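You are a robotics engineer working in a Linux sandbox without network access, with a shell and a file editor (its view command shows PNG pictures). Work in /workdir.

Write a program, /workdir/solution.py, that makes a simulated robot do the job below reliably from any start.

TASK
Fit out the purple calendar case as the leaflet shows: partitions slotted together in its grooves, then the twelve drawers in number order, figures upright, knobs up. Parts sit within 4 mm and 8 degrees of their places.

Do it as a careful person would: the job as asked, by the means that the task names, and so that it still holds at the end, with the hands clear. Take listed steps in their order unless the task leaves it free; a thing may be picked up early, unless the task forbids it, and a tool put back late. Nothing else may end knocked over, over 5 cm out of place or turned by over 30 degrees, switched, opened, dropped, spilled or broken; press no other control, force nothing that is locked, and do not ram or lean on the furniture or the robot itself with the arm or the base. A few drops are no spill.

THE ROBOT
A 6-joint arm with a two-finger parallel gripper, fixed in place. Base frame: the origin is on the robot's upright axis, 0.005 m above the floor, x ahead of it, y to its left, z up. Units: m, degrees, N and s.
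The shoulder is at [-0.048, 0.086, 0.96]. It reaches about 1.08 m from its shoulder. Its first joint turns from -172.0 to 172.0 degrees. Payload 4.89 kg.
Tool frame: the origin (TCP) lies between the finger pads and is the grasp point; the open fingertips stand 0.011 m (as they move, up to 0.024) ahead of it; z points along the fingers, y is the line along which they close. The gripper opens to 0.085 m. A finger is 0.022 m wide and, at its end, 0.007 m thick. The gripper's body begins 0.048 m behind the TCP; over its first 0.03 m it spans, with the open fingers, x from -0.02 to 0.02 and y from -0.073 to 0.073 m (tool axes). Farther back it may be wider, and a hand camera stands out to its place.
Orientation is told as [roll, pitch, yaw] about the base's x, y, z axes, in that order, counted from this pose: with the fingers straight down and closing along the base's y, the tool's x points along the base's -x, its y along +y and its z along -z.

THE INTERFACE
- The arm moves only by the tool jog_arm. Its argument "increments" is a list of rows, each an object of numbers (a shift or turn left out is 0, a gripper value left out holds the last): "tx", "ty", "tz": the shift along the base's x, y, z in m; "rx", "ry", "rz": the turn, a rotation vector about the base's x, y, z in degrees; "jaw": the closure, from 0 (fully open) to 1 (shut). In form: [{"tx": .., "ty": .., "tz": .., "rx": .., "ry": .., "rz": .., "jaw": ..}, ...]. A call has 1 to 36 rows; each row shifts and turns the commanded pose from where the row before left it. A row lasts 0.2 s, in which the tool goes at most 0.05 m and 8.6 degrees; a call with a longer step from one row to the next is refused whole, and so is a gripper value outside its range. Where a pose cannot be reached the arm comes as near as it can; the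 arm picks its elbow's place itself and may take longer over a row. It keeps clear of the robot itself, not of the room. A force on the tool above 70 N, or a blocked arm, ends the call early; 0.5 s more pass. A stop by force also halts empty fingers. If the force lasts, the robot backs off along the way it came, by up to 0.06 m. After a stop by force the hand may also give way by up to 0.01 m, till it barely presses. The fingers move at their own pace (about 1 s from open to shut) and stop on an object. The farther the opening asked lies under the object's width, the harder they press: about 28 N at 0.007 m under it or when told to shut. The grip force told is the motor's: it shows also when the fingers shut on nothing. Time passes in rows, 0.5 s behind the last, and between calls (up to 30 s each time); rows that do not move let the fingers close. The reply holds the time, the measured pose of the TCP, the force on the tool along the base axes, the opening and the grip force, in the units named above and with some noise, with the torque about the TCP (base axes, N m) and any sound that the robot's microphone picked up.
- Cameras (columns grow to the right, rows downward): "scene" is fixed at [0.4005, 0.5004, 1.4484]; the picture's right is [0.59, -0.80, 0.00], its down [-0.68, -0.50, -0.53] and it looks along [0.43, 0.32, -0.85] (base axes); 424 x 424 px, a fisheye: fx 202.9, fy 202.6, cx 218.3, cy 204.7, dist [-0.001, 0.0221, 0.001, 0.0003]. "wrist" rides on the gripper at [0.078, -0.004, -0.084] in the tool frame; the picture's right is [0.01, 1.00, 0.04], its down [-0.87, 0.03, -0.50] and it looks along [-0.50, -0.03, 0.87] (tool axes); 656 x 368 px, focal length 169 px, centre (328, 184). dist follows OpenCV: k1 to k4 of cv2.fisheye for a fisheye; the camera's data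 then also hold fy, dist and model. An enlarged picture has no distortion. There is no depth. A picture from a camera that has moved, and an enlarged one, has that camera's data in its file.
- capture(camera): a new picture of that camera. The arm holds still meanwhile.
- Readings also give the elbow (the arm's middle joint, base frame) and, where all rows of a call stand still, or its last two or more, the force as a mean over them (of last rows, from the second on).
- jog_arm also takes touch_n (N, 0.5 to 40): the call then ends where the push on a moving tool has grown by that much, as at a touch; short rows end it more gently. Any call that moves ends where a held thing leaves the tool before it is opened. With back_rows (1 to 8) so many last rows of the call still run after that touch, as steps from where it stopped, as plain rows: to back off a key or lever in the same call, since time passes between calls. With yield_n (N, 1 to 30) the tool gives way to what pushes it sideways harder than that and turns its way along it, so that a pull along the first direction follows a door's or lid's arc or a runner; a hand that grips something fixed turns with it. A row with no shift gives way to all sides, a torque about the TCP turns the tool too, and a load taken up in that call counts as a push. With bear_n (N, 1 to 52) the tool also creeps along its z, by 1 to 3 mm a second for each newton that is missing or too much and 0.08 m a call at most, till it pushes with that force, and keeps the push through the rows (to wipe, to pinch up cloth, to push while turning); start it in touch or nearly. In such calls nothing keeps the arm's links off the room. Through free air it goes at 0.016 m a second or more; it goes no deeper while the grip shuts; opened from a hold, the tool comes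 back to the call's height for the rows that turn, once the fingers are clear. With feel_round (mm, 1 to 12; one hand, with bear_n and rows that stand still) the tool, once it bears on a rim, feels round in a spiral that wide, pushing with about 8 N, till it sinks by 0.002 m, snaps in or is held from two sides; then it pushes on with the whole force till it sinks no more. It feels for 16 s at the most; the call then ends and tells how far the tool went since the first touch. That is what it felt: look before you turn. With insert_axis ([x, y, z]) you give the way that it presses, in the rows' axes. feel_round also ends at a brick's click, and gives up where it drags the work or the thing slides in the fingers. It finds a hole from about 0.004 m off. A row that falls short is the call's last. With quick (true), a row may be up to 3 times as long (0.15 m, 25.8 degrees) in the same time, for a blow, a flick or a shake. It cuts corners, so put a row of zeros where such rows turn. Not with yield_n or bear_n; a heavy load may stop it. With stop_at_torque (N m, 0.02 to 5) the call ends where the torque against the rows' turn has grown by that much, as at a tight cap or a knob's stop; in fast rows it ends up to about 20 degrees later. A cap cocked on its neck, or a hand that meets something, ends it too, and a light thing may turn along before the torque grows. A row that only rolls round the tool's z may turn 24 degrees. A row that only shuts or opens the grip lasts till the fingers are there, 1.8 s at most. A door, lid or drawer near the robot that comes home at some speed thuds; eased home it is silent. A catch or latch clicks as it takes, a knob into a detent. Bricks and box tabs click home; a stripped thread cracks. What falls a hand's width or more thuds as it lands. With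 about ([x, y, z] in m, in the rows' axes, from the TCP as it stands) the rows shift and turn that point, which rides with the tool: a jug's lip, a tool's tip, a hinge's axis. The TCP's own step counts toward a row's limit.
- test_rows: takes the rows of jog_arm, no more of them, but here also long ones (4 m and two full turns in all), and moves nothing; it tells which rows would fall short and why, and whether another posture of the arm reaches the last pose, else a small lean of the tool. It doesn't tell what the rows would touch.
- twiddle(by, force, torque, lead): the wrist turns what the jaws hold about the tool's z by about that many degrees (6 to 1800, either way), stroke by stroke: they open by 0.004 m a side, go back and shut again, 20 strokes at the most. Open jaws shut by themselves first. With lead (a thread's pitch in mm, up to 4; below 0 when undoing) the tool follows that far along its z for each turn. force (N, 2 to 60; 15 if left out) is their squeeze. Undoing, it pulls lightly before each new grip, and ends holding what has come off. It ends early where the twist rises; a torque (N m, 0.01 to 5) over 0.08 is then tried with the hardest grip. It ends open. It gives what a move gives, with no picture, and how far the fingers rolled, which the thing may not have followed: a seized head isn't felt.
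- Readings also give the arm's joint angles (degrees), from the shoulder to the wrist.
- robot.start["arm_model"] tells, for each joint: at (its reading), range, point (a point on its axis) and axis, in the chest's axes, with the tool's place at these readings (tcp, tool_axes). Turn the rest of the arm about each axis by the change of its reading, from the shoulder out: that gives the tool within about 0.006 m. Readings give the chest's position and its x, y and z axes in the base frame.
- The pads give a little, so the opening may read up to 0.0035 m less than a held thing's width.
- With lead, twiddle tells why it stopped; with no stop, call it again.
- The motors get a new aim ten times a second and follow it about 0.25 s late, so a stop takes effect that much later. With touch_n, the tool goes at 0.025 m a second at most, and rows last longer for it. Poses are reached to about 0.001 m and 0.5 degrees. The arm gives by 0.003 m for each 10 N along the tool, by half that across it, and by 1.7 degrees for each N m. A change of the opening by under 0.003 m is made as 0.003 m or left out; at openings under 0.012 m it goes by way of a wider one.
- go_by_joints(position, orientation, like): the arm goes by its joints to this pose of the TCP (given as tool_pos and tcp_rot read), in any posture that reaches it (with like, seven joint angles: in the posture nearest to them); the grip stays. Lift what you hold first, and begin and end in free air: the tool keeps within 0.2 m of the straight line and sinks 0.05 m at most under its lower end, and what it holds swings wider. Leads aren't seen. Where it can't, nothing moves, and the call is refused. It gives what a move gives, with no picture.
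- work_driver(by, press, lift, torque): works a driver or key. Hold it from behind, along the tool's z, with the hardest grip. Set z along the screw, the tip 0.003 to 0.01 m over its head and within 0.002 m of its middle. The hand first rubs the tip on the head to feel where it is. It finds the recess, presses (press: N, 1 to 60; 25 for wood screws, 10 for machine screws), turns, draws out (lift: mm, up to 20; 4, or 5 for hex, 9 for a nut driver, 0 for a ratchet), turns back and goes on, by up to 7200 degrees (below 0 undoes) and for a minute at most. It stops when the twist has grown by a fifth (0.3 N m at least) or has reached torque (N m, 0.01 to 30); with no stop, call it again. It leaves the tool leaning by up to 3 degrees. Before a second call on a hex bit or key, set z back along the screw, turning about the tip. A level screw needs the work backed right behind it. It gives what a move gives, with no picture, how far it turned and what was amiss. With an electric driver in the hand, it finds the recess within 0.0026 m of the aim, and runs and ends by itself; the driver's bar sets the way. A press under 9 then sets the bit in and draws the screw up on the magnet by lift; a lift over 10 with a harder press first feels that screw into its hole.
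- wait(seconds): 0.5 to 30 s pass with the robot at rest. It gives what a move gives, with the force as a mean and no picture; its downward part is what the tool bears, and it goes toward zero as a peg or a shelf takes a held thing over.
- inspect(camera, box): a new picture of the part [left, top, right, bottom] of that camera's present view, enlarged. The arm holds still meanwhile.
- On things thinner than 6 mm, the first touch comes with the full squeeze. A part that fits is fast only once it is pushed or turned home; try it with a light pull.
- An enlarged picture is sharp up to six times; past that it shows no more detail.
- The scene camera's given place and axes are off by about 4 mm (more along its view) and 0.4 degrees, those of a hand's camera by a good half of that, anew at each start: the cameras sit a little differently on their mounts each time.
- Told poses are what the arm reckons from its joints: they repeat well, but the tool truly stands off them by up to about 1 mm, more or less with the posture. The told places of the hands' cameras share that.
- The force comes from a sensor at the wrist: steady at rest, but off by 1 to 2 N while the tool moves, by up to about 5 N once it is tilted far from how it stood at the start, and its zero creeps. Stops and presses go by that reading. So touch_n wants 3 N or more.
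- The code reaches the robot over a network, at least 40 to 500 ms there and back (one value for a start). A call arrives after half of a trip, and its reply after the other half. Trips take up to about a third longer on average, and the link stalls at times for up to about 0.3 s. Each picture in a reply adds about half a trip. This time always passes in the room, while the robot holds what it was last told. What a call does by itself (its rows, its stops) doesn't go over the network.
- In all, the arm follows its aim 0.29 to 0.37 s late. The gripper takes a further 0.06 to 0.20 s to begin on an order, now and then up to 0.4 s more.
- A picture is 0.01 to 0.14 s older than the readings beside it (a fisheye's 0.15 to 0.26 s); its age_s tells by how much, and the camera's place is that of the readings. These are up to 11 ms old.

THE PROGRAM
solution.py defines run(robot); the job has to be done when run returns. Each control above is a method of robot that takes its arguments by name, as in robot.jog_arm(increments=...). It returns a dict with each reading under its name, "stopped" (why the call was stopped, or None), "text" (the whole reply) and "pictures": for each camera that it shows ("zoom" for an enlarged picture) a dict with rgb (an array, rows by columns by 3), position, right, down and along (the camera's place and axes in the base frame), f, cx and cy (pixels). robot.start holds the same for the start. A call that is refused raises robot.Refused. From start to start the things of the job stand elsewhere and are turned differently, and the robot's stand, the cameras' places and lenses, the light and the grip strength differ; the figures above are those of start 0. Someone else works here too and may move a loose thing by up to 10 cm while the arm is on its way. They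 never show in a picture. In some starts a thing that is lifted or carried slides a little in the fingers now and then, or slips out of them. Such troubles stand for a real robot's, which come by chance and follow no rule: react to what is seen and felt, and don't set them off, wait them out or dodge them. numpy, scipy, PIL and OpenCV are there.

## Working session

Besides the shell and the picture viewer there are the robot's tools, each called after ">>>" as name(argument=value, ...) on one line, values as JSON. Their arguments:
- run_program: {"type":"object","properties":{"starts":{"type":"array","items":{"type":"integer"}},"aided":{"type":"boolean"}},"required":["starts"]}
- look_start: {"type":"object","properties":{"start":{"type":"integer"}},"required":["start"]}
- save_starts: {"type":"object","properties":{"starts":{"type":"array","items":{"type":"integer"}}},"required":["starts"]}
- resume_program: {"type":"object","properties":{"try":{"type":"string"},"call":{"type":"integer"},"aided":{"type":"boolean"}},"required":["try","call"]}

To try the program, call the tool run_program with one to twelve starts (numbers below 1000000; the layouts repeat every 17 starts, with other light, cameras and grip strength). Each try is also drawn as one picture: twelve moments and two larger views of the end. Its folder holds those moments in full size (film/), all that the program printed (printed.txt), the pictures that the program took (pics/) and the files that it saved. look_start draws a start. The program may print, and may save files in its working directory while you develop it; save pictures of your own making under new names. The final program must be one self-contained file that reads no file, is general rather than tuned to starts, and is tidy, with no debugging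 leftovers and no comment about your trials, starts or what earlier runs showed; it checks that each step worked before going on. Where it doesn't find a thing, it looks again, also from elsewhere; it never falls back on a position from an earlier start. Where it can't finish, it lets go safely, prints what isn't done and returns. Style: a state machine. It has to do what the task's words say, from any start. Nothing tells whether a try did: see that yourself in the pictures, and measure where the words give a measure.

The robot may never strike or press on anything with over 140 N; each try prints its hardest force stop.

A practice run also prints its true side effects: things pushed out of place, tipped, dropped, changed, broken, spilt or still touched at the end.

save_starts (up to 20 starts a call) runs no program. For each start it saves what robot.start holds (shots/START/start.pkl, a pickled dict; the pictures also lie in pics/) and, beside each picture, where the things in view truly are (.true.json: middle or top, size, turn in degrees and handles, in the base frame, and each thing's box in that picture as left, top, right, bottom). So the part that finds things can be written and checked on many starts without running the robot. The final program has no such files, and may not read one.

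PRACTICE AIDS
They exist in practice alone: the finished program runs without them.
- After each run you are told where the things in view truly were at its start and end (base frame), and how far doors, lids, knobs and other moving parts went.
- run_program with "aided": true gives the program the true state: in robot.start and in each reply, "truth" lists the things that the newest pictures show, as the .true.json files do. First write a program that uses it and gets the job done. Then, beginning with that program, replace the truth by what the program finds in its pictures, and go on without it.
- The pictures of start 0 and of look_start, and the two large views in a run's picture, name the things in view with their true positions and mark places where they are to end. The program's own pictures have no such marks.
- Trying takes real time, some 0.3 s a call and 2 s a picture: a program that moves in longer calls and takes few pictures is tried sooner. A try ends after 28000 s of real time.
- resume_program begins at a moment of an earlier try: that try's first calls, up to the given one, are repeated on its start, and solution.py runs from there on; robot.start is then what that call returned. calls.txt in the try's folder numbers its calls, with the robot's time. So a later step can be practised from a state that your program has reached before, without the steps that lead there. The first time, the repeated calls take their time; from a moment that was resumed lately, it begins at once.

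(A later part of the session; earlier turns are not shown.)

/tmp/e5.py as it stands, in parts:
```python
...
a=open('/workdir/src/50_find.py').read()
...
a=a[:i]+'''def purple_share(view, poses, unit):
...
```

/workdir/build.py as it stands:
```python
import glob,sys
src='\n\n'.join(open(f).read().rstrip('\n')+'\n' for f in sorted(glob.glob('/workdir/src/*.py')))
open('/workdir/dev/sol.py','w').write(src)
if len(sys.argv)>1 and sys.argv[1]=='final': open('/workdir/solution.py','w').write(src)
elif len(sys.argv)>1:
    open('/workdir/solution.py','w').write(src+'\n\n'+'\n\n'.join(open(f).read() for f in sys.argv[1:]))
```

>>> run_program(starts=[4005,6012,6007,6008,6009,6010,6011,6013,6014,6017], aided=true)

```text
start 4005: the program ran to its end; ended at 831 s after 364 calls; force stops 0; side effects: none; picture: runs/031_start4005/film.png
truly, at the start (base frame, m): purple calendar case middle [0.693, 0.275, 0.772], turned 118.0 degrees; long partition middle [0.574, 0.602, 0.776], turned -109.0 degrees; long partition middle [0.615, 0.587, 0.776], turned -109.0 degrees; short partition middle [0.656, 0.572, 0.776], turned 71.0 degrees; short partition middle [0.698, 0.558, 0.776], turned 71.0 degrees; short partition middle [0.739, 0.543, 0.776], turned 71.0 degrees; day one drawer middle [0.749, 0.104, 0.777], turned -158.0 degrees; day two drawer middle [0.773, -0.074, 0.777], turned 77.0 degrees; day three drawer middle [0.991, -0.043, 0.777], turned 58.0 degrees; day four drawer middle [0.876, 0.284, 0.777], turned -118.0 degrees; day five drawer middle [0.914, 0.071, 0.777], turned 25.0 degrees; day six drawer middle [0.844, 0.182, 0.777], turned 92.0 degrees; day seven drawer middle [0.849, -0.012, 0.777], turned 91.0 degrees; day eight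 drawer middle [0.687, 0.02, 0.777], turned 69.0 degrees; day nine drawer middle [0.671, -0.086, 0.777], turned 179.0 degrees; day ten drawer middle [0.76, -0.151, 0.777], turned 47.0 degrees
truly, at the end (base frame, m): purple calendar case middle [0.694, 0.276, 0.772], turned 118.0 degrees; long partition middle [0.672, 0.264, 0.774], turned -62.0 degrees; long partition middle [0.715, 0.288, 0.774], turned 118.0 degrees; short partition middle [0.67, 0.319, 0.774], turned 28.0 degrees; short partition middle [0.694, 0.276, 0.774], turned 28.0 degrees; short partition middle [0.717, 0.232, 0.774], turned 28.0 degrees; day one drawer middle [0.749, 0.104, 0.777], turned -158.0 degrees; day two drawer middle [0.773, -0.074, 0.777], turned 77.0 degrees; day three drawer middle [0.991, -0.043, 0.777], turned 58.0 degrees; day four drawer middle [0.876, 0.284, 0.777], turned -118.0 degrees; day five drawer middle [0.914, 0.071, 0.777], turned 25.0 degrees; day six drawer middle [0.844, 0.182, 0.777], turned 92.0 degrees; day seven drawer middle [0.849, -0.012, 0.777], turned 91.0 degrees; day eight drawer middle [0.687, 0.02, 0.777], turned 69.0 degrees; day nine drawer middle [0.671, -0.086, 0.777], turned 179.0 degrees; day ten drawer middle [0.76, -0.151, 0.777], turned 47.0 degrees

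start 6012: the program ran to its end; ended at 996 s after 467 calls; force stops 0; side effects: none; picture: runs/031_start6012/film.png
truly, at the start (base frame, m): purple calendar case middle [0.73, 0.297, 0.771], turned -85.0 degrees; long partition middle [0.712, 0.529, 0.774], turned -68.0 degrees; long partition middle [0.757, 0.541, 0.774], turned -67.0 degrees; short partition middle [0.796, 0.564, 0.774], turned 112.0 degrees; short partition middle [0.837, 0.581, 0.774], turned 112.0 degrees; short partition middle [0.879, 0.598, 0.774], turned 112.0 degrees; day one drawer middle [0.983, 0.005, 0.776], turned 39.0 degrees; day two drawer middle [0.866, 0.062, 0.776], turned -1.0 degrees; day three drawer middle [0.759, 0.093, 0.776], turned 95.0 degrees; day four drawer middle [0.855, -0.128, 0.776], turned -68.0 degrees; day five drawer middle [0.768, 0.028, 0.776], turned -94.0 degrees; day six drawer middle [0.691, -0.101, 0.776], turned 162.0 degrees; day seven drawer middle [0.668, 0.001, 0.776], turned 95.0 degrees; day eight drawer middle [0.648, 0.104, 0.776], turned 135.0 degrees; day nine drawer middle [0.594, 0.011, 0.776], turned -151.0 degrees; day ten drawer middle [0.888, 0.185, 0.776], turned -55.0 degrees
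truly, at the end (base frame, m): purple calendar case middle [0.73, 0.297, 0.771], turned -85.0 degrees; long partition middle [0.756, 0.3, 0.772], turned 95.0 degrees; long partition middle [0.705, 0.295, 0.772], turned -85.0 degrees; short partition middle [0.735, 0.246, 0.772], turned -175.0 degrees; short partition middle [0.73, 0.297, 0.772], turned -175.0 degrees; short partition middle [0.726, 0.348, 0.772], turned -175.0 degrees; day one drawer middle [0.983, 0.005, 0.776], turned 39.0 degrees; day two drawer middle [0.866, 0.062, 0.776], turned -1.0 degrees; day three drawer middle [0.759, 0.093, 0.776], turned 95.0 degrees; day four drawer middle [0.855, -0.128, 0.776], turned -68.0 degrees; day five drawer middle [0.768, 0.028, 0.776], turned -94.0 degrees; day six drawer middle [0.691, -0.101, 0.776], turned 162.0 degrees; day seven drawer middle [0.668, 0.001, 0.776], turned 95.0 degrees; day eight drawer middle [0.648, 0.104, 0.776], turned 135.0 degrees; day nine drawer middle [0.594, 0.011, 0.776], turned -151.0 degrees; day ten drawer middle [0.888, 0.185, 0.776], turned -55.0 degrees

start 6007: the program ran to its end; ended at 2184 s after 741 calls; force stops 0; side effects: none; picture: runs/031_start6007/film.png
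truly, at the start (base frame, m): purple calendar case middle [0.603, 0.265, 0.77], turned -69.0 degrees; long partition middle [0.447, 0.551, 0.774], turned -104.0 degrees; long partition middle [0.494, 0.54, 0.774], turned -104.0 degrees; short partition middle [0.542, 0.528, 0.774], turned 76.0 degrees; short partition middle [0.589, 0.517, 0.774], turned 76.0 degrees; short partition middle [0.636, 0.505, 0.774], turned 76.0 degrees; day one drawer middle [0.501, -0.041, 0.775], turned -169.0 degrees; day two drawer middle [0.869, -0.013, 0.775], turned -35.0 degrees; day three drawer middle [0.524, -0.153, 0.775], turned 170.0 degrees; day four drawer middle [0.644, -0.038, 0.775], turned 9.0 degrees; day five drawer middle [0.779, 0.372, 0.775], turned 177.0 degrees; day six drawer middle [0.774, -0.103, 0.775], turned 31.0 degrees; day seven drawer middle [0.488, 0.1, 0.775], turned 108.0 degrees; day eight drawer middle [0.663, -0.2, 0.775], turned -131.0 degrees; day nine drawer middle [0.789, 0.08, 0.775], turned 75.0 degrees; day ten drawer middle [0.473, 0.225, 0.775], turned 27.0 degrees
truly, at the end (base frame, m): purple calendar case middle [0.605, 0.266, 0.77], turned -69.0 degrees; long partition middle [0.631, 0.276, 0.772], turned 111.0 degrees; long partition middle [0.579, 0.256, 0.772], turned 111.0 degrees; short partition middle [0.624, 0.214, 0.772], turned -159.0 degrees; short partition middle [0.605, 0.266, 0.772], turned 21.0 degrees; short partition middle [0.586, 0.317, 0.772], turned 21.0 degrees; day one drawer middle [0.501, -0.041, 0.775], turned -169.0 degrees; day two drawer middle [0.869, -0.013, 0.775], turned -35.0 degrees; day three drawer middle [0.524, -0.153, 0.775], turned 170.0 degrees; day four drawer middle [0.644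, -0.038, 0.775], turned 9.0 degrees; day five drawer middle [0.779, 0.372, 0.775], turned 177.0 degrees; day six drawer middle [0.774, -0.103, 0.775], turned 31.0 degrees; day seven drawer middle [0.488, 0.1, 0.775], turned 108.0 degrees; day eight drawer middle [0.663, -0.2, 0.775], turned -131.0 degrees; day nine drawer middle [0.789, 0.08, 0.775], turned 75.0 degrees; day ten drawer middle [0.473, 0.225, 0.775], turned 27.0 degrees

start 6008: the program ran to its end; ended at 1135 s after 488 calls; force stops 0; side effects: none; picture: runs/031_start6008/film.png
truly, at the start (base frame, m): purple calendar case middle [0.744, 0.237, 0.768], turned -98.0 degrees; long partition middle [0.708, 0.518, 0.771], turned -97.0 degrees; long partition middle [0.747, 0.496, 0.771], turned -97.0 degrees; short partition middle [0.79, 0.495, 0.771], turned 83.0 degrees; short partition middle [0.833, 0.49, 0.771], turned 83.0 degrees; short partition middle [0.875, 0.485, 0.771], turned 83.0 degrees; day one drawer middle [0.924, 0.319, 0.772], turned -9.0 degrees; day two drawer middle [0.933, 0.058, 0.772], turned 175.0 degrees; day three drawer middle [0.707, 0.024, 0.772], turned 48.0 degrees; day four drawer middle [0.63, -0.055, 0.772], turned -56.0 degrees; day five drawer middle [0.84, -0.101, 0.772], turned -156.0 degrees; day six drawer middle [0.707, -0.26, 0.772], turned -136.0 degrees; day seven drawer middle [0.578, 0.258, 0.772], turned 179.0 degrees; day eight drawer middle [0.879, 0.168, 0.772], turned 60.0 degrees; day nine drawer middle [0.85, 0.055, 0.772], turned -137.0 degrees; day ten drawer middle [0.977, -0.072, 0.772], turned 179.0 degrees
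truly, at the end (base frame, m): purple calendar case middle [0.749, 0.236, 0.768], turned -100.0 degrees; long partition middle [0.772, 0.232, 0.769], turned -100.0 degrees; long partition middle [0.725, 0.24, 0.769], turned -100.0 degrees; short partition middle [0.74, 0.188, 0.769], turned -10.0 degrees; short partition middle [0.749, 0.236, 0.769], turned -10.0 degrees; short partition middle [0.757, 0.283, 0.769], turned 170.0 degrees; day one drawer middle [0.924, 0.319, 0.772], turned -9.0 degrees; day two drawer middle [0.933, 0.058, 0.772], turned 175.0 degrees; day three drawer middle [0.707, 0.024, 0.772], turned 48.0 degrees; day four drawer middle [0.63, -0.055, 0.772], turned -56.0 degrees; day five drawer middle [0.84, -0.101, 0.772], turned -156.0 degrees; day six drawer middle [0.707, -0.26, 0.772], turned -136.0 degrees; day seven drawer middle [0.571, 0.259, 0.772], turned -175.0 degrees; day eight drawer middle [0.879, 0.168, 0.772], turned 60.0 degrees; day nine drawer middle [0.85, 0.055, 0.772], turned -137.0 degrees; day ten drawer middle [0.977, -0.072, 0.772], turned 179.0 degrees

start 6009: the program ran to its end; ended at 1396 s after 602 calls; force stops 0; side effects: none; picture: runs/031_start6009/film.png
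truly, at the start (base frame, m): purple calendar case middle [0.753, 0.232, 0.756], turned -171.0 degrees; long partition middle [0.624, 0.47, 0.76], turned -113.0 degrees; long partition middle [0.655, 0.432, 0.76], turned -113.0 degrees; short partition middle [0.704, 0.436, 0.76], turned 67.0 degrees; short partition middle [0.744, 0.42, 0.76], turned 67.0 degrees; short partition middle [0.783, 0.403, 0.76], turned 67.0 degrees; day one drawer middle [0.812, 0.058, 0.761], turned 52.0 degrees; day two drawer middle [0.534, -0.1, 0.761], turned 173.0 degrees; day three drawer middle [0.785, -0.138, 0.761], turned 53.0 degrees; day four drawer middle [0.833, -0.009, 0.761], turned 102.0 degrees; day five drawer middle [0.731, 0.029, 0.761], turned -93.0 degrees; day six drawer middle [0.734, -0.081, 0.761], turned -140.0 degrees; day seven drawer middle [0.62, -0.084, 0.761], turned 113.0 degrees; day eight drawer middle [0.606, 0.013, 0.761], turned -90.0 degrees; day nine drawer middle [0.521, 0.121, 0.761], turned 93.0 degrees; day ten drawer middle [0.659, -0.179, 0.761], turned 36.0 degrees
truly, at the end (base frame, m): purple calendar case middle [0.756, 0.232, 0.756], turned -171.0 degrees; long partition middle [0.76, 0.208, 0.758], turned -171.0 degrees; long partition middle [0.752, 0.256, 0.758], turned -171.0 degrees; short partition middle [0.708, 0.224, 0.758], turned -81.0 degrees; short partition middle [0.756, 0.232, 0.758], turned -81.0 degrees; short partition middle [0.805, 0.24, 0.758], turned -81.0 degrees; day one drawer middle [0.812, 0.058, 0.761], turned 52.0 degrees; day two drawer middle [0.534, -0.1, 0.761], turned 173.0 degrees; day three drawer middle [0.785, -0.138, 0.761], turned 53.0 degrees; day four drawer middle [0.833, -0.009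, 0.761], turned 102.0 degrees; day five drawer middle [0.731, 0.029, 0.761], turned -93.0 degrees; day six drawer middle [0.734, -0.081, 0.761], turned -140.0 degrees; day seven drawer middle [0.62, -0.084, 0.761], turned 113.0 degrees; day eight drawer middle [0.606, 0.013, 0.761], turned -90.0 degrees; day nine drawer middle [0.521, 0.121, 0.761], turned 93.0 degrees; day ten drawer middle [0.659, -0.179, 0.761], turned 36.0 degrees

start 6010: the program ran to its end; ended at 2314 s after 920 calls; force stops 0; side effects: none; picture: runs/031_start6010/film.png
truly, at the start (base frame, m): purple calendar case middle [0.697, 0.068, 0.753], turned -112.0 degrees; long partition middle [0.696, 0.409, 0.757], turned -123.0 degrees; long partition middle [0.732, 0.387, 0.757], turned -123.0 degrees; short partition middle [0.771, 0.37, 0.757], turned 57.0 degrees; short partition middle [0.807, 0.347, 0.757], turned 57.0 degrees; short partition middle [0.842, 0.324, 0.757], turned 57.0 degrees; day one drawer middle [0.819, 0.028, 0.758], turned 21.0 degrees; day two drawer middle [0.535, -0.341, 0.758], turned -13.0 degrees; day three drawer middle [0.499, -0.173, 0.758], turned -51.0 degrees; day four drawer middle [0.53, -0.037, 0.758], turned -161.0 degrees; day five drawer middle [0.738, -0.142, 0.758], turned -151.0 degrees; day six drawer middle [0.705, -0.208, 0.758], turned 135.0 degrees; day seven drawer middle [0.59, -0.219, 0.758], turned -141.0 degrees; day eight drawer middle [0.657, -0.384, 0.758], turned 137.0 degrees; day nine drawer middle [0.563, 0.068, 0.758], turned 71.0 degrees; day ten drawer middle [0.756, -0.386, 0.758], turned 176.0 degrees
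truly, at the end (base frame, m): purple calendar case middle [0.698, 0.068, 0.753], turned -112.0 degrees; long partition middle [0.72, 0.059, 0.755], turned 68.0 degrees; long partition middle [0.676, 0.077, 0.755], turned -112.0 degrees; short partition middle [0.68, 0.024, 0.755], turned 158.0 degrees; short partition middle [0.698, 0.068, 0.755], turned 158.0 degrees; short partition middle [0.715, 0.112, 0.755], turned -22.0 degrees; day one drawer middle [0.819, 0.028, 0.758], turned 21.0 degrees; day two drawer middle [0.535, -0.341, 0.758], turned -13.0 degrees; day three drawer middle [0.499, -0.173, 0.758], turned -51.0 degrees; day four drawer middle [0.53, -0.037, 0.758], turned -161.0 degrees; day five drawer middle [0.738, -0.142, 0.758], turned -151.0 degrees; day six drawer middle [0.705, -0.208, 0.758], turned 135.0 degrees; day seven drawer middle [0.59, -0.219, 0.758], turned -141.0 degrees; day eight drawer middle [0.657, -0.384, 0.758], turned 137.0 degrees; day nine drawer middle [0.544, 0.075, 0.758], turned 78.0 degrees; day ten drawer middle [0.756, -0.386, 0.758], turned 176.0 degrees

start 6011: the program ran to its end; ended at 917 s after 427 calls; force stops 0; side effects: none; picture: runs/031_start6011/film.png
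truly, at the start (base frame, m): purple calendar case middle [0.693, 0.275, 0.772], turned 118.0 degrees; long partition middle [0.574, 0.601, 0.776], turned -110.0 degrees; long partition middle [0.616, 0.587, 0.776], turned -110.0 degrees; short partition middle [0.657, 0.572, 0.776], turned 70.0 degrees; short partition middle [0.698, 0.558, 0.776], turned 70.0 degrees; short partition middle [0.739, 0.543, 0.776], turned 70.0 degrees; day one drawer middle [0.749, 0.104, 0.777], turned -158.0 degrees; day two drawer middle [0.773, -0.074, 0.777], turned 77.0 degrees; day four drawer middle [0.876, 0.284, 0.777], turned -118.0 degrees; day five drawer middle [0.914, 0.07, 0.777], turned 25.0 degrees; day six drawer middle [0.844, 0.182, 0.777], turned 92.0 degrees; day seven drawer middle [0.849, -0.012, 0.777], turned 91.0 degrees; day eight drawer middle [0.687, 0.02, 0.777], turned 69.0 degrees; day nine drawer middle [0.671, -0.086, 0.777], turned 179.0 degrees; day ten drawer middle [0.76, -0.152, 0.777], turned 47.0 degrees; day eleven drawer middle [0.632, 0.097, 0.777], turned -30.0 degrees
truly, at the end (base frame, m): purple calendar case middle [0.693, 0.274, 0.772], turned 118.0 degrees; long partition middle [0.671, 0.263, 0.774], turned -62.0 degrees; long partition middle [0.715, 0.286, 0.774], turned -62.0 degrees; short partition middle [0.67, 0.317, 0.774], turned 28.0 degrees; short partition middle [0.693, 0.274, 0.774], turned 28.0 degrees; short partition middle [0.717, 0.23, 0.774], turned 28.0 degrees; day one drawer middle [0.749, 0.104, 0.777], turned -158.0 degrees; day two drawer middle [0.773, -0.074, 0.777], turned 77.0 degrees; day three drawer middle [0.991, -0.044, 0.777], turned 58.0 degrees; day four drawer middle [0.876, 0.284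, 0.777], turned -118.0 degrees; day five drawer middle [0.914, 0.07, 0.777], turned 25.0 degrees; day six drawer middle [0.844, 0.182, 0.777], turned 92.0 degrees; day seven drawer middle [0.849, -0.012, 0.777], turned 91.0 degrees; day eight drawer middle [0.687, 0.02, 0.777], turned 69.0 degrees; day nine drawer middle [0.671, -0.086, 0.777], turned 179.0 degrees; day ten drawer middle [0.76, -0.152, 0.777], turned 47.0 degrees

start 6013: the program ran to its end; ended at 1352 s after 561 calls; force stops 0; side effects: none; picture: runs/031_start6013/film.png
truly, at the start (base frame, m): purple calendar case middle [0.696, 0.103, 0.767], turned -104.0 degrees; long partition middle [0.623, 0.355, 0.771], turned -67.0 degrees; long partition middle [0.665, 0.373, 0.771], turned -67.0 degrees; short partition middle [0.708, 0.391, 0.771], turned -68.0 degrees; short partition middle [0.75, 0.409, 0.771], turned 113.0 degrees; short partition middle [0.792, 0.427, 0.771], turned 113.0 degrees; day one drawer middle [0.513, -0.106, 0.772], turned 93.0 degrees; day two drawer middle [0.554, -0.015, 0.772], turned 125.0 degrees; day three drawer middle [0.819, -0.201, 0.772], turned -16.0 degrees; day four drawer middle [0.675, -0.252, 0.772], turned 10.0 degrees; day five drawer middle [0.981, -0.213, 0.772], turned -120.0 degrees; day six drawer middle [0.575, -0.238, 0.772], turned -49.0 degrees; day seven drawer middle [0.556, 0.12, 0.772], turned -51.0 degrees; day eight drawer middle [0.517, -0.282, 0.772], turned -33.0 degrees; day nine drawer middle [0.671, -0.375, 0.772], turned 77.0 degrees; day ten drawer middle [0.715, -0.13, 0.772], turned 109.0 degrees
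truly, at the end (base frame, m): purple calendar case middle [0.696, 0.104, 0.767], turned -105.0 degrees; long partition middle [0.722, 0.097, 0.769], turned 75.0 degrees; long partition middle [0.671, 0.111, 0.769], turned 75.0 degrees; short partition middle [0.683, 0.054, 0.769], turned 165.0 degrees; short partition middle [0.696, 0.104, 0.769], turned -15.0 degrees; short partition middle [0.711, 0.155, 0.769], turned 165.0 degrees; day one drawer middle [0.513, -0.106, 0.772], turned 93.0 degrees; day two drawer middle [0.554, -0.015, 0.772], turned 125.0 degrees; day three drawer middle [0.819, -0.201, 0.772], turned -16.0 degrees; day four drawer middle [0.675, -0.252, 0.772], turned 10.0 degrees; day five drawer middle [0.981, -0.213, 0.772], turned -120.0 degrees; day six drawer middle [0.575, -0.238, 0.772], turned -49.0 degrees; day seven drawer middle [0.556, 0.12, 0.772], turned -51.0 degrees; day eight drawer middle [0.517, -0.282, 0.772], turned -33.0 degrees; day nine drawer middle [0.671, -0.375, 0.772], turned 77.0 degrees; day ten drawer middle [0.715, -0.13, 0.772], turned 109.0 degrees

start 6014: the program ran to its end; ended at 913 s after 434 calls; force stops 0; side effects: none; picture: runs/031_start6014/film.png
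truly, at the start (base frame, m): purple calendar case middle [0.722, 0.314, 0.772], turned -81.0 degrees; long partition middle [0.596, 0.611, 0.776], turned -89.0 degrees; long partition middle [0.641, 0.612, 0.776], turned -89.0 degrees; short partition middle [0.686, 0.613, 0.776], turned 91.0 degrees; short partition middle [0.73, 0.614, 0.776], turned 91.0 degrees; short partition middle [0.775, 0.615, 0.776], turned -89.0 degrees; day one drawer middle [0.658, 0.007, 0.777], turned 66.0 degrees; day two drawer middle [0.59, 0.312, 0.777], turned -179.0 degrees; day three drawer middle [0.838, -0.052, 0.777], turned 126.0 degrees; day four drawer middle [0.565, -0.143, 0.777], turned 89.0 degrees; day five drawer middle [0.926, 0.116, 0.777], turned -114.0 degrees; day six drawer middle [0.827, 0.056, 0.777], turned -136.0 degrees; day seven drawer middle [0.587, 0.06, 0.777], turned -30.0 degrees; day eight drawer middle [0.803, 0.131, 0.777], turned -35.0 degrees; day nine drawer middle [0.715, 0.142, 0.777], turned -115.0 degrees; day ten drawer middle [0.949, -0.047, 0.777], turned -1.0 degrees
truly, at the end (base frame, m): purple calendar case middle [0.72, 0.313, 0.772], turned -80.0 degrees; long partition middle [0.745, 0.317, 0.774], turned -80.0 degrees; long partition middle [0.695, 0.309, 0.774], turned 100.0 degrees; short partition middle [0.729, 0.263, 0.774], turned 10.0 degrees; short partition middle [0.72, 0.313, 0.774], turned -170.0 degrees; short partition middle [0.712, 0.363, 0.774], turned 10.0 degrees; day one drawer middle [0.658, 0.007, 0.777], turned 66.0 degrees; day two drawer middle [0.59, 0.312, 0.777], turned -179.0 degrees; day three drawer middle [0.838, -0.052, 0.777], turned 126.0 degrees; day four drawer middle [0.565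, -0.143, 0.777], turned 89.0 degrees; day five drawer middle [0.926, 0.116, 0.777], turned -114.0 degrees; day six drawer middle [0.827, 0.056, 0.777], turned -136.0 degrees; day seven drawer middle [0.587, 0.06, 0.777], turned -30.0 degrees; day eight drawer middle [0.803, 0.131, 0.777], turned -35.0 degrees; day nine drawer middle [0.715, 0.142, 0.777], turned -115.0 degrees; day ten drawer middle [0.949, -0.047, 0.777], turned -1.0 degrees

start 6017: the program ran to its end; ended at 820 s after 357 calls; force stops 0; side effects: none; picture: runs/031_start6017/film.png
truly, at the start (base frame, m): purple calendar case middle [0.735, 0.316, 0.763], turned -77.0 degrees; long partition middle [0.695, 0.6, 0.766], turned -88.0 degrees; long partition middle [0.74, 0.601, 0.766], turned -88.0 degrees; short partition middle [0.785, 0.603, 0.766], turned 92.0 degrees; short partition middle [0.83, 0.605, 0.766], turned 92.0 degrees; short partition middle [0.876, 0.606, 0.766], turned 92.0 degrees; day one drawer middle [0.712, -0.08, 0.768], turned 29.0 degrees; day two drawer middle [0.755, 0.069, 0.768], turned -101.0 degrees; day three drawer middle [0.928, -0.081, 0.768], turned 95.0 degrees; day four drawer middle [0.6, 0.063, 0.768], turned 56.0 degrees; day five drawer middle [0.599, 0.155, 0.768], turned -55.0 degrees; day six drawer middle [0.627, -0.138, 0.768], turned 108.0 degrees; day seven drawer middle [0.889, 0.147, 0.768], turned 179.0 degrees; day eight drawer middle [0.874, 0.399, 0.768], turned -125.0 degrees; day nine drawer middle [0.876, 0.072, 0.768], turned 132.0 degrees; day ten drawer middle [0.699, 0.142, 0.768], turned -82.0 degrees
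truly, at the end (base frame, m): purple calendar case middle [0.736, 0.316, 0.763], turned -77.0 degrees; long partition middle [0.761, 0.322, 0.764], turned -77.0 degrees; long partition middle [0.711, 0.31, 0.764], turned 103.0 degrees; short partition middle [0.748, 0.266, 0.764], turned 13.0 degrees; short partition middle [0.736, 0.316, 0.764], turned -166.0 degrees; short partition middle [0.724, 0.366, 0.764], turned -167.0 degrees; day one drawer middle [0.712, -0.08, 0.768], turned 29.0 degrees; day two drawer middle [0.755, 0.069, 0.768], turned -101.0 degrees; day three drawer middle [0.928, -0.081, 0.768], turned 95.0 degrees; day four drawer middle [0.6, 0.063, 0.768], turned 56.0 degrees; day five drawer middle [0.599, 0.155, 0.768], turned -55.0 degrees; day six drawer middle [0.627, -0.138, 0.768], turned 108.0 degrees; day seven drawer middle [0.889, 0.147, 0.768], turned 179.0 degrees; day eight drawer middle [0.874, 0.399, 0.768], turned -125.0 degrees; day nine drawer middle [0.876, 0.072, 0.768], turned 132.0 degrees; day ten drawer middle [0.699, 0.142, 0.768], turned -82.0 degrees
```

```bash
cd /workdir && python3 dev/story.py 031_ | cut -c1-700
```

```text
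== 005 DROP S69(1.09>66) scoop/36/0 sl0.5 ck108
 DROP S134(1.02>90) body/0/90 S165(1.1>90) body/0/90 S198(.97>90) scoop/57/0 set7 sl0.3 ck240
 ck268
 DROP S297(.87>0) ck325
 DROP S355(inf>0) ck363

== 007 !CARRslip50 S66(.79>0) ck94
 DROP S124(1.23>90) body/0/90 S156(1.05>90) scoop/59/0 set9 sl0.8 ck196
 ck222
 DROP S248(1.2>90) body/0/90 S280(1.17>90) scoop/57/0 set7 sl1.1 ck319
 DROP S349(1.24>101) tip/0/101 S371(1.27>101) tip/0/101 S393(1.16>101) tip/0/101 S415(1.23>102) tip/0/102 S437(1.26>102) tip/15/102 S458(1.18>103) tip/15/103 S609(14x .48>None) !SEAR609 S672(6x 1.05>100) body/12/90 set-4 S704(1.2>90) scoop/57/0 set6 sl-0.3 ck740

== 008 DROP S67(inf>0) ck75
 DROP S101(.62>13) firm/8/0 sl-0.2 ck141
 ck167
 DROP S193(1.17>90) tip/0/90 S215(1.14>90) tip/0/90 S237(1.13>90) body/20/90 S266(1.12>90) body/20/90 S295(1.05>115) body/34/90 set22 !SET_slip304 S322(1.11>90) tip/0/90 !APPR325 S339(1.1>90) tip/0/90 S361(1.14>90) body/0/90 S393(1.12>90) scoop/45/0 set6 sl0.2 ck429
 DROP S456(.97>0) ck487

== 009 DROP S70(1.12>66) body/29/90 set-6 S102(1.07>90) body/20/90 S134(.99>115) body/28/90 !TAKE142 S158(1.05>90) body/0/90 S190(1.04>90) scoop/57/0 set18 !REGR209 S224(.88>90) body/0/90 S252(1.02>90) body/0/90 S284(.98>90) body/0/90 S316(1.06>90) scoop/57/0 set6 sl-1.4 ck358
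 DROP S388(1.16>90) body/0/90 S420(1.05>90) scoop/57/0 set7 sl0.7 ck459
 ck490
 DROP S520(.93>0) ck544
 DROP S574(.93>0) ck601

== 010 DROP S69(.68>10) firm/10/0 sl0.4 ck108
 DROP S137(1.17>90) body/0/90 S167(.98>90) body/0/90 S196(1.0>90) scoop/57/0 set9 sl-3.0 ck237
 ck264
 DROP S290(1.16>93) body/10/90 set3 S319(.93>90) tip/0/90 S341(1.15>90) body/0/90 S371(1.0>90) tip/0/90 S393(1.15>90) body/0/90 S425(1.01>90) body/20/90 S456(1.06>90) scoop/57/0 set9 S488(.91>0) ck518
 DROP S548(1.1>90) body/0/90 S580(.89>147) tip/0/147 S601(.96>129) tip/0/129 S622(.91>90) tip/0/90 !APPR625 S639(.95>90) tip/0/90 S661(1.13>90) tip/0/90 !APPR664 S678(1.13>90) tip/0/90 S700(1.14>90) body/0/90 S732(1.17>90) tip/0/90 !APPR735 S749(1.15>90) tip/0/90 S771(1.14>90) body/0/90 S799(1.14>90) body/0/90 S829(1.1>90) body/0/90 S858(1.07>90) scoop/57/0 set7 S890(.93>0) ck919

== 011 DROP S67(1.07>90) body/0/90 S99(1.09>90) body/0/90 S131(1.01>90) scoop/57/0 set6 sl1.4 ck167
 DROP S195(1.19>90) body/0/90 S225(1.04>90) scoop/59/0 set11 sl4.2 sl0.4 ck274
 ck302
 DROP S332(.89>0) ck359
 DROP S386(.97>12) face/12/0 sl-0.8 ck426

== 012 DROP S70(inf>0) ck78
 DROP S107(1.12>90) body/0/90 S139(.98>122) body/35/90 S171(1.04>91) scoop/58/0 set7 sl-1.2 ck213
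 firm/20/0 ck260
 DROP S287(1.12>90) body/0/90 S316(1.06>90) scoop/59/0 set6 sl1.7 ck352
 firm/25/0 DROP S396(1.12>90) body/0/90 S428(1.06>90) scoop/59/0 set6 sl2.2 ck466

== 013 DROP S69(1.1>90) body/0/90 S97(.89>90) body/0/90 S129(1.04>90) scoop/57/0 set5 sl-0.3 ck168
 DROP S197(1.19>90) body/0/90 S229(1.06>90) scoop/57/0 set9 sl-1.5 ck269
 ck297
 DROP S323(1.14>93) body/13/90 S353(1.0>90) tip/0/90 S375(1.14>90) tip/0/90 S397(1.12>90) body/0/90 S429(1.14>90) scoop/59/0 set8 sl-0.3 ck464
 DROP S494(1.14>68) body/24/90 S525(1.21>90) scoop/57/0 set8 sl1.4 ck560

== 014 DROP S67(.89>10) firm/5/0 set2 sl-0.2 ck105
 DROP S135(1.21>90) body/0/90 S165(.99>90) scoop/59/0 set7 sl1.0 ck207
 ck234
 DROP S264(1.19>91) body/8/90 S296(1.16>90) scoop/59/0 set11 sl-10.3 sl-0.9 ck343
 DROP S369(1.19>93) body/9/90 S397(1.14>90) scoop/59/0 set6 sl0.2 ck433

== 017 DROP S66(.83>0) ins3 ck92
 DROP S122(.81>0) ck151
 firm/15/0 ck192
 DROP S218(.89>0) ins4 ck246
 firm/15/0 DROP S292(1.21>94) body/14/90 S321(1.14>90) scoop/59/0 set6 sl0.7 ck356
```

```bash
cd /workdir && python3 build.py final && cp solution.py /tmp/solution_v7.py && cp -r src /tmp/src_v7 && python3 - <<'EOF'
import ast,re,collections
s=open('solution.py').read(); t=ast.parse(s)
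words=collections.Counter(re.findall(r'[A-Za-z_]\w*',s))
names={n.name for n in ast.walk(t) if isinstance(n,(ast.FunctionDef,ast.ClassDef))}|{n.id for n in ast.walk(t) if isinstance(n,ast.Name) and isinstance(n.ctx,ast.Store)}|{n.attr for n in ast.walk(t) if isinstance(n,ast.Attribute) and isinstance(n.ctx,ast.Store)}|{a.name for n in ast.walk(t) if isinstance(n,ast.ImportFrom) for a in n.names}
print('once:',[n for n in names if words[n]==1]); print(len(s.split('\n')),'lines', max(map(len,s.split('\n'))), [w for w in ('truth','pickle','open(','sleep') if w in s])
EOF
```

```text
once: ['recover', 'search', 'drag', 'give_up', 'find_front', 'withdraw', 'approach', 'check', 'regrip', 'choose', 'set_down', 'insert', 'survey', 'find_case', 'carry']
1979 lines 120 []
```

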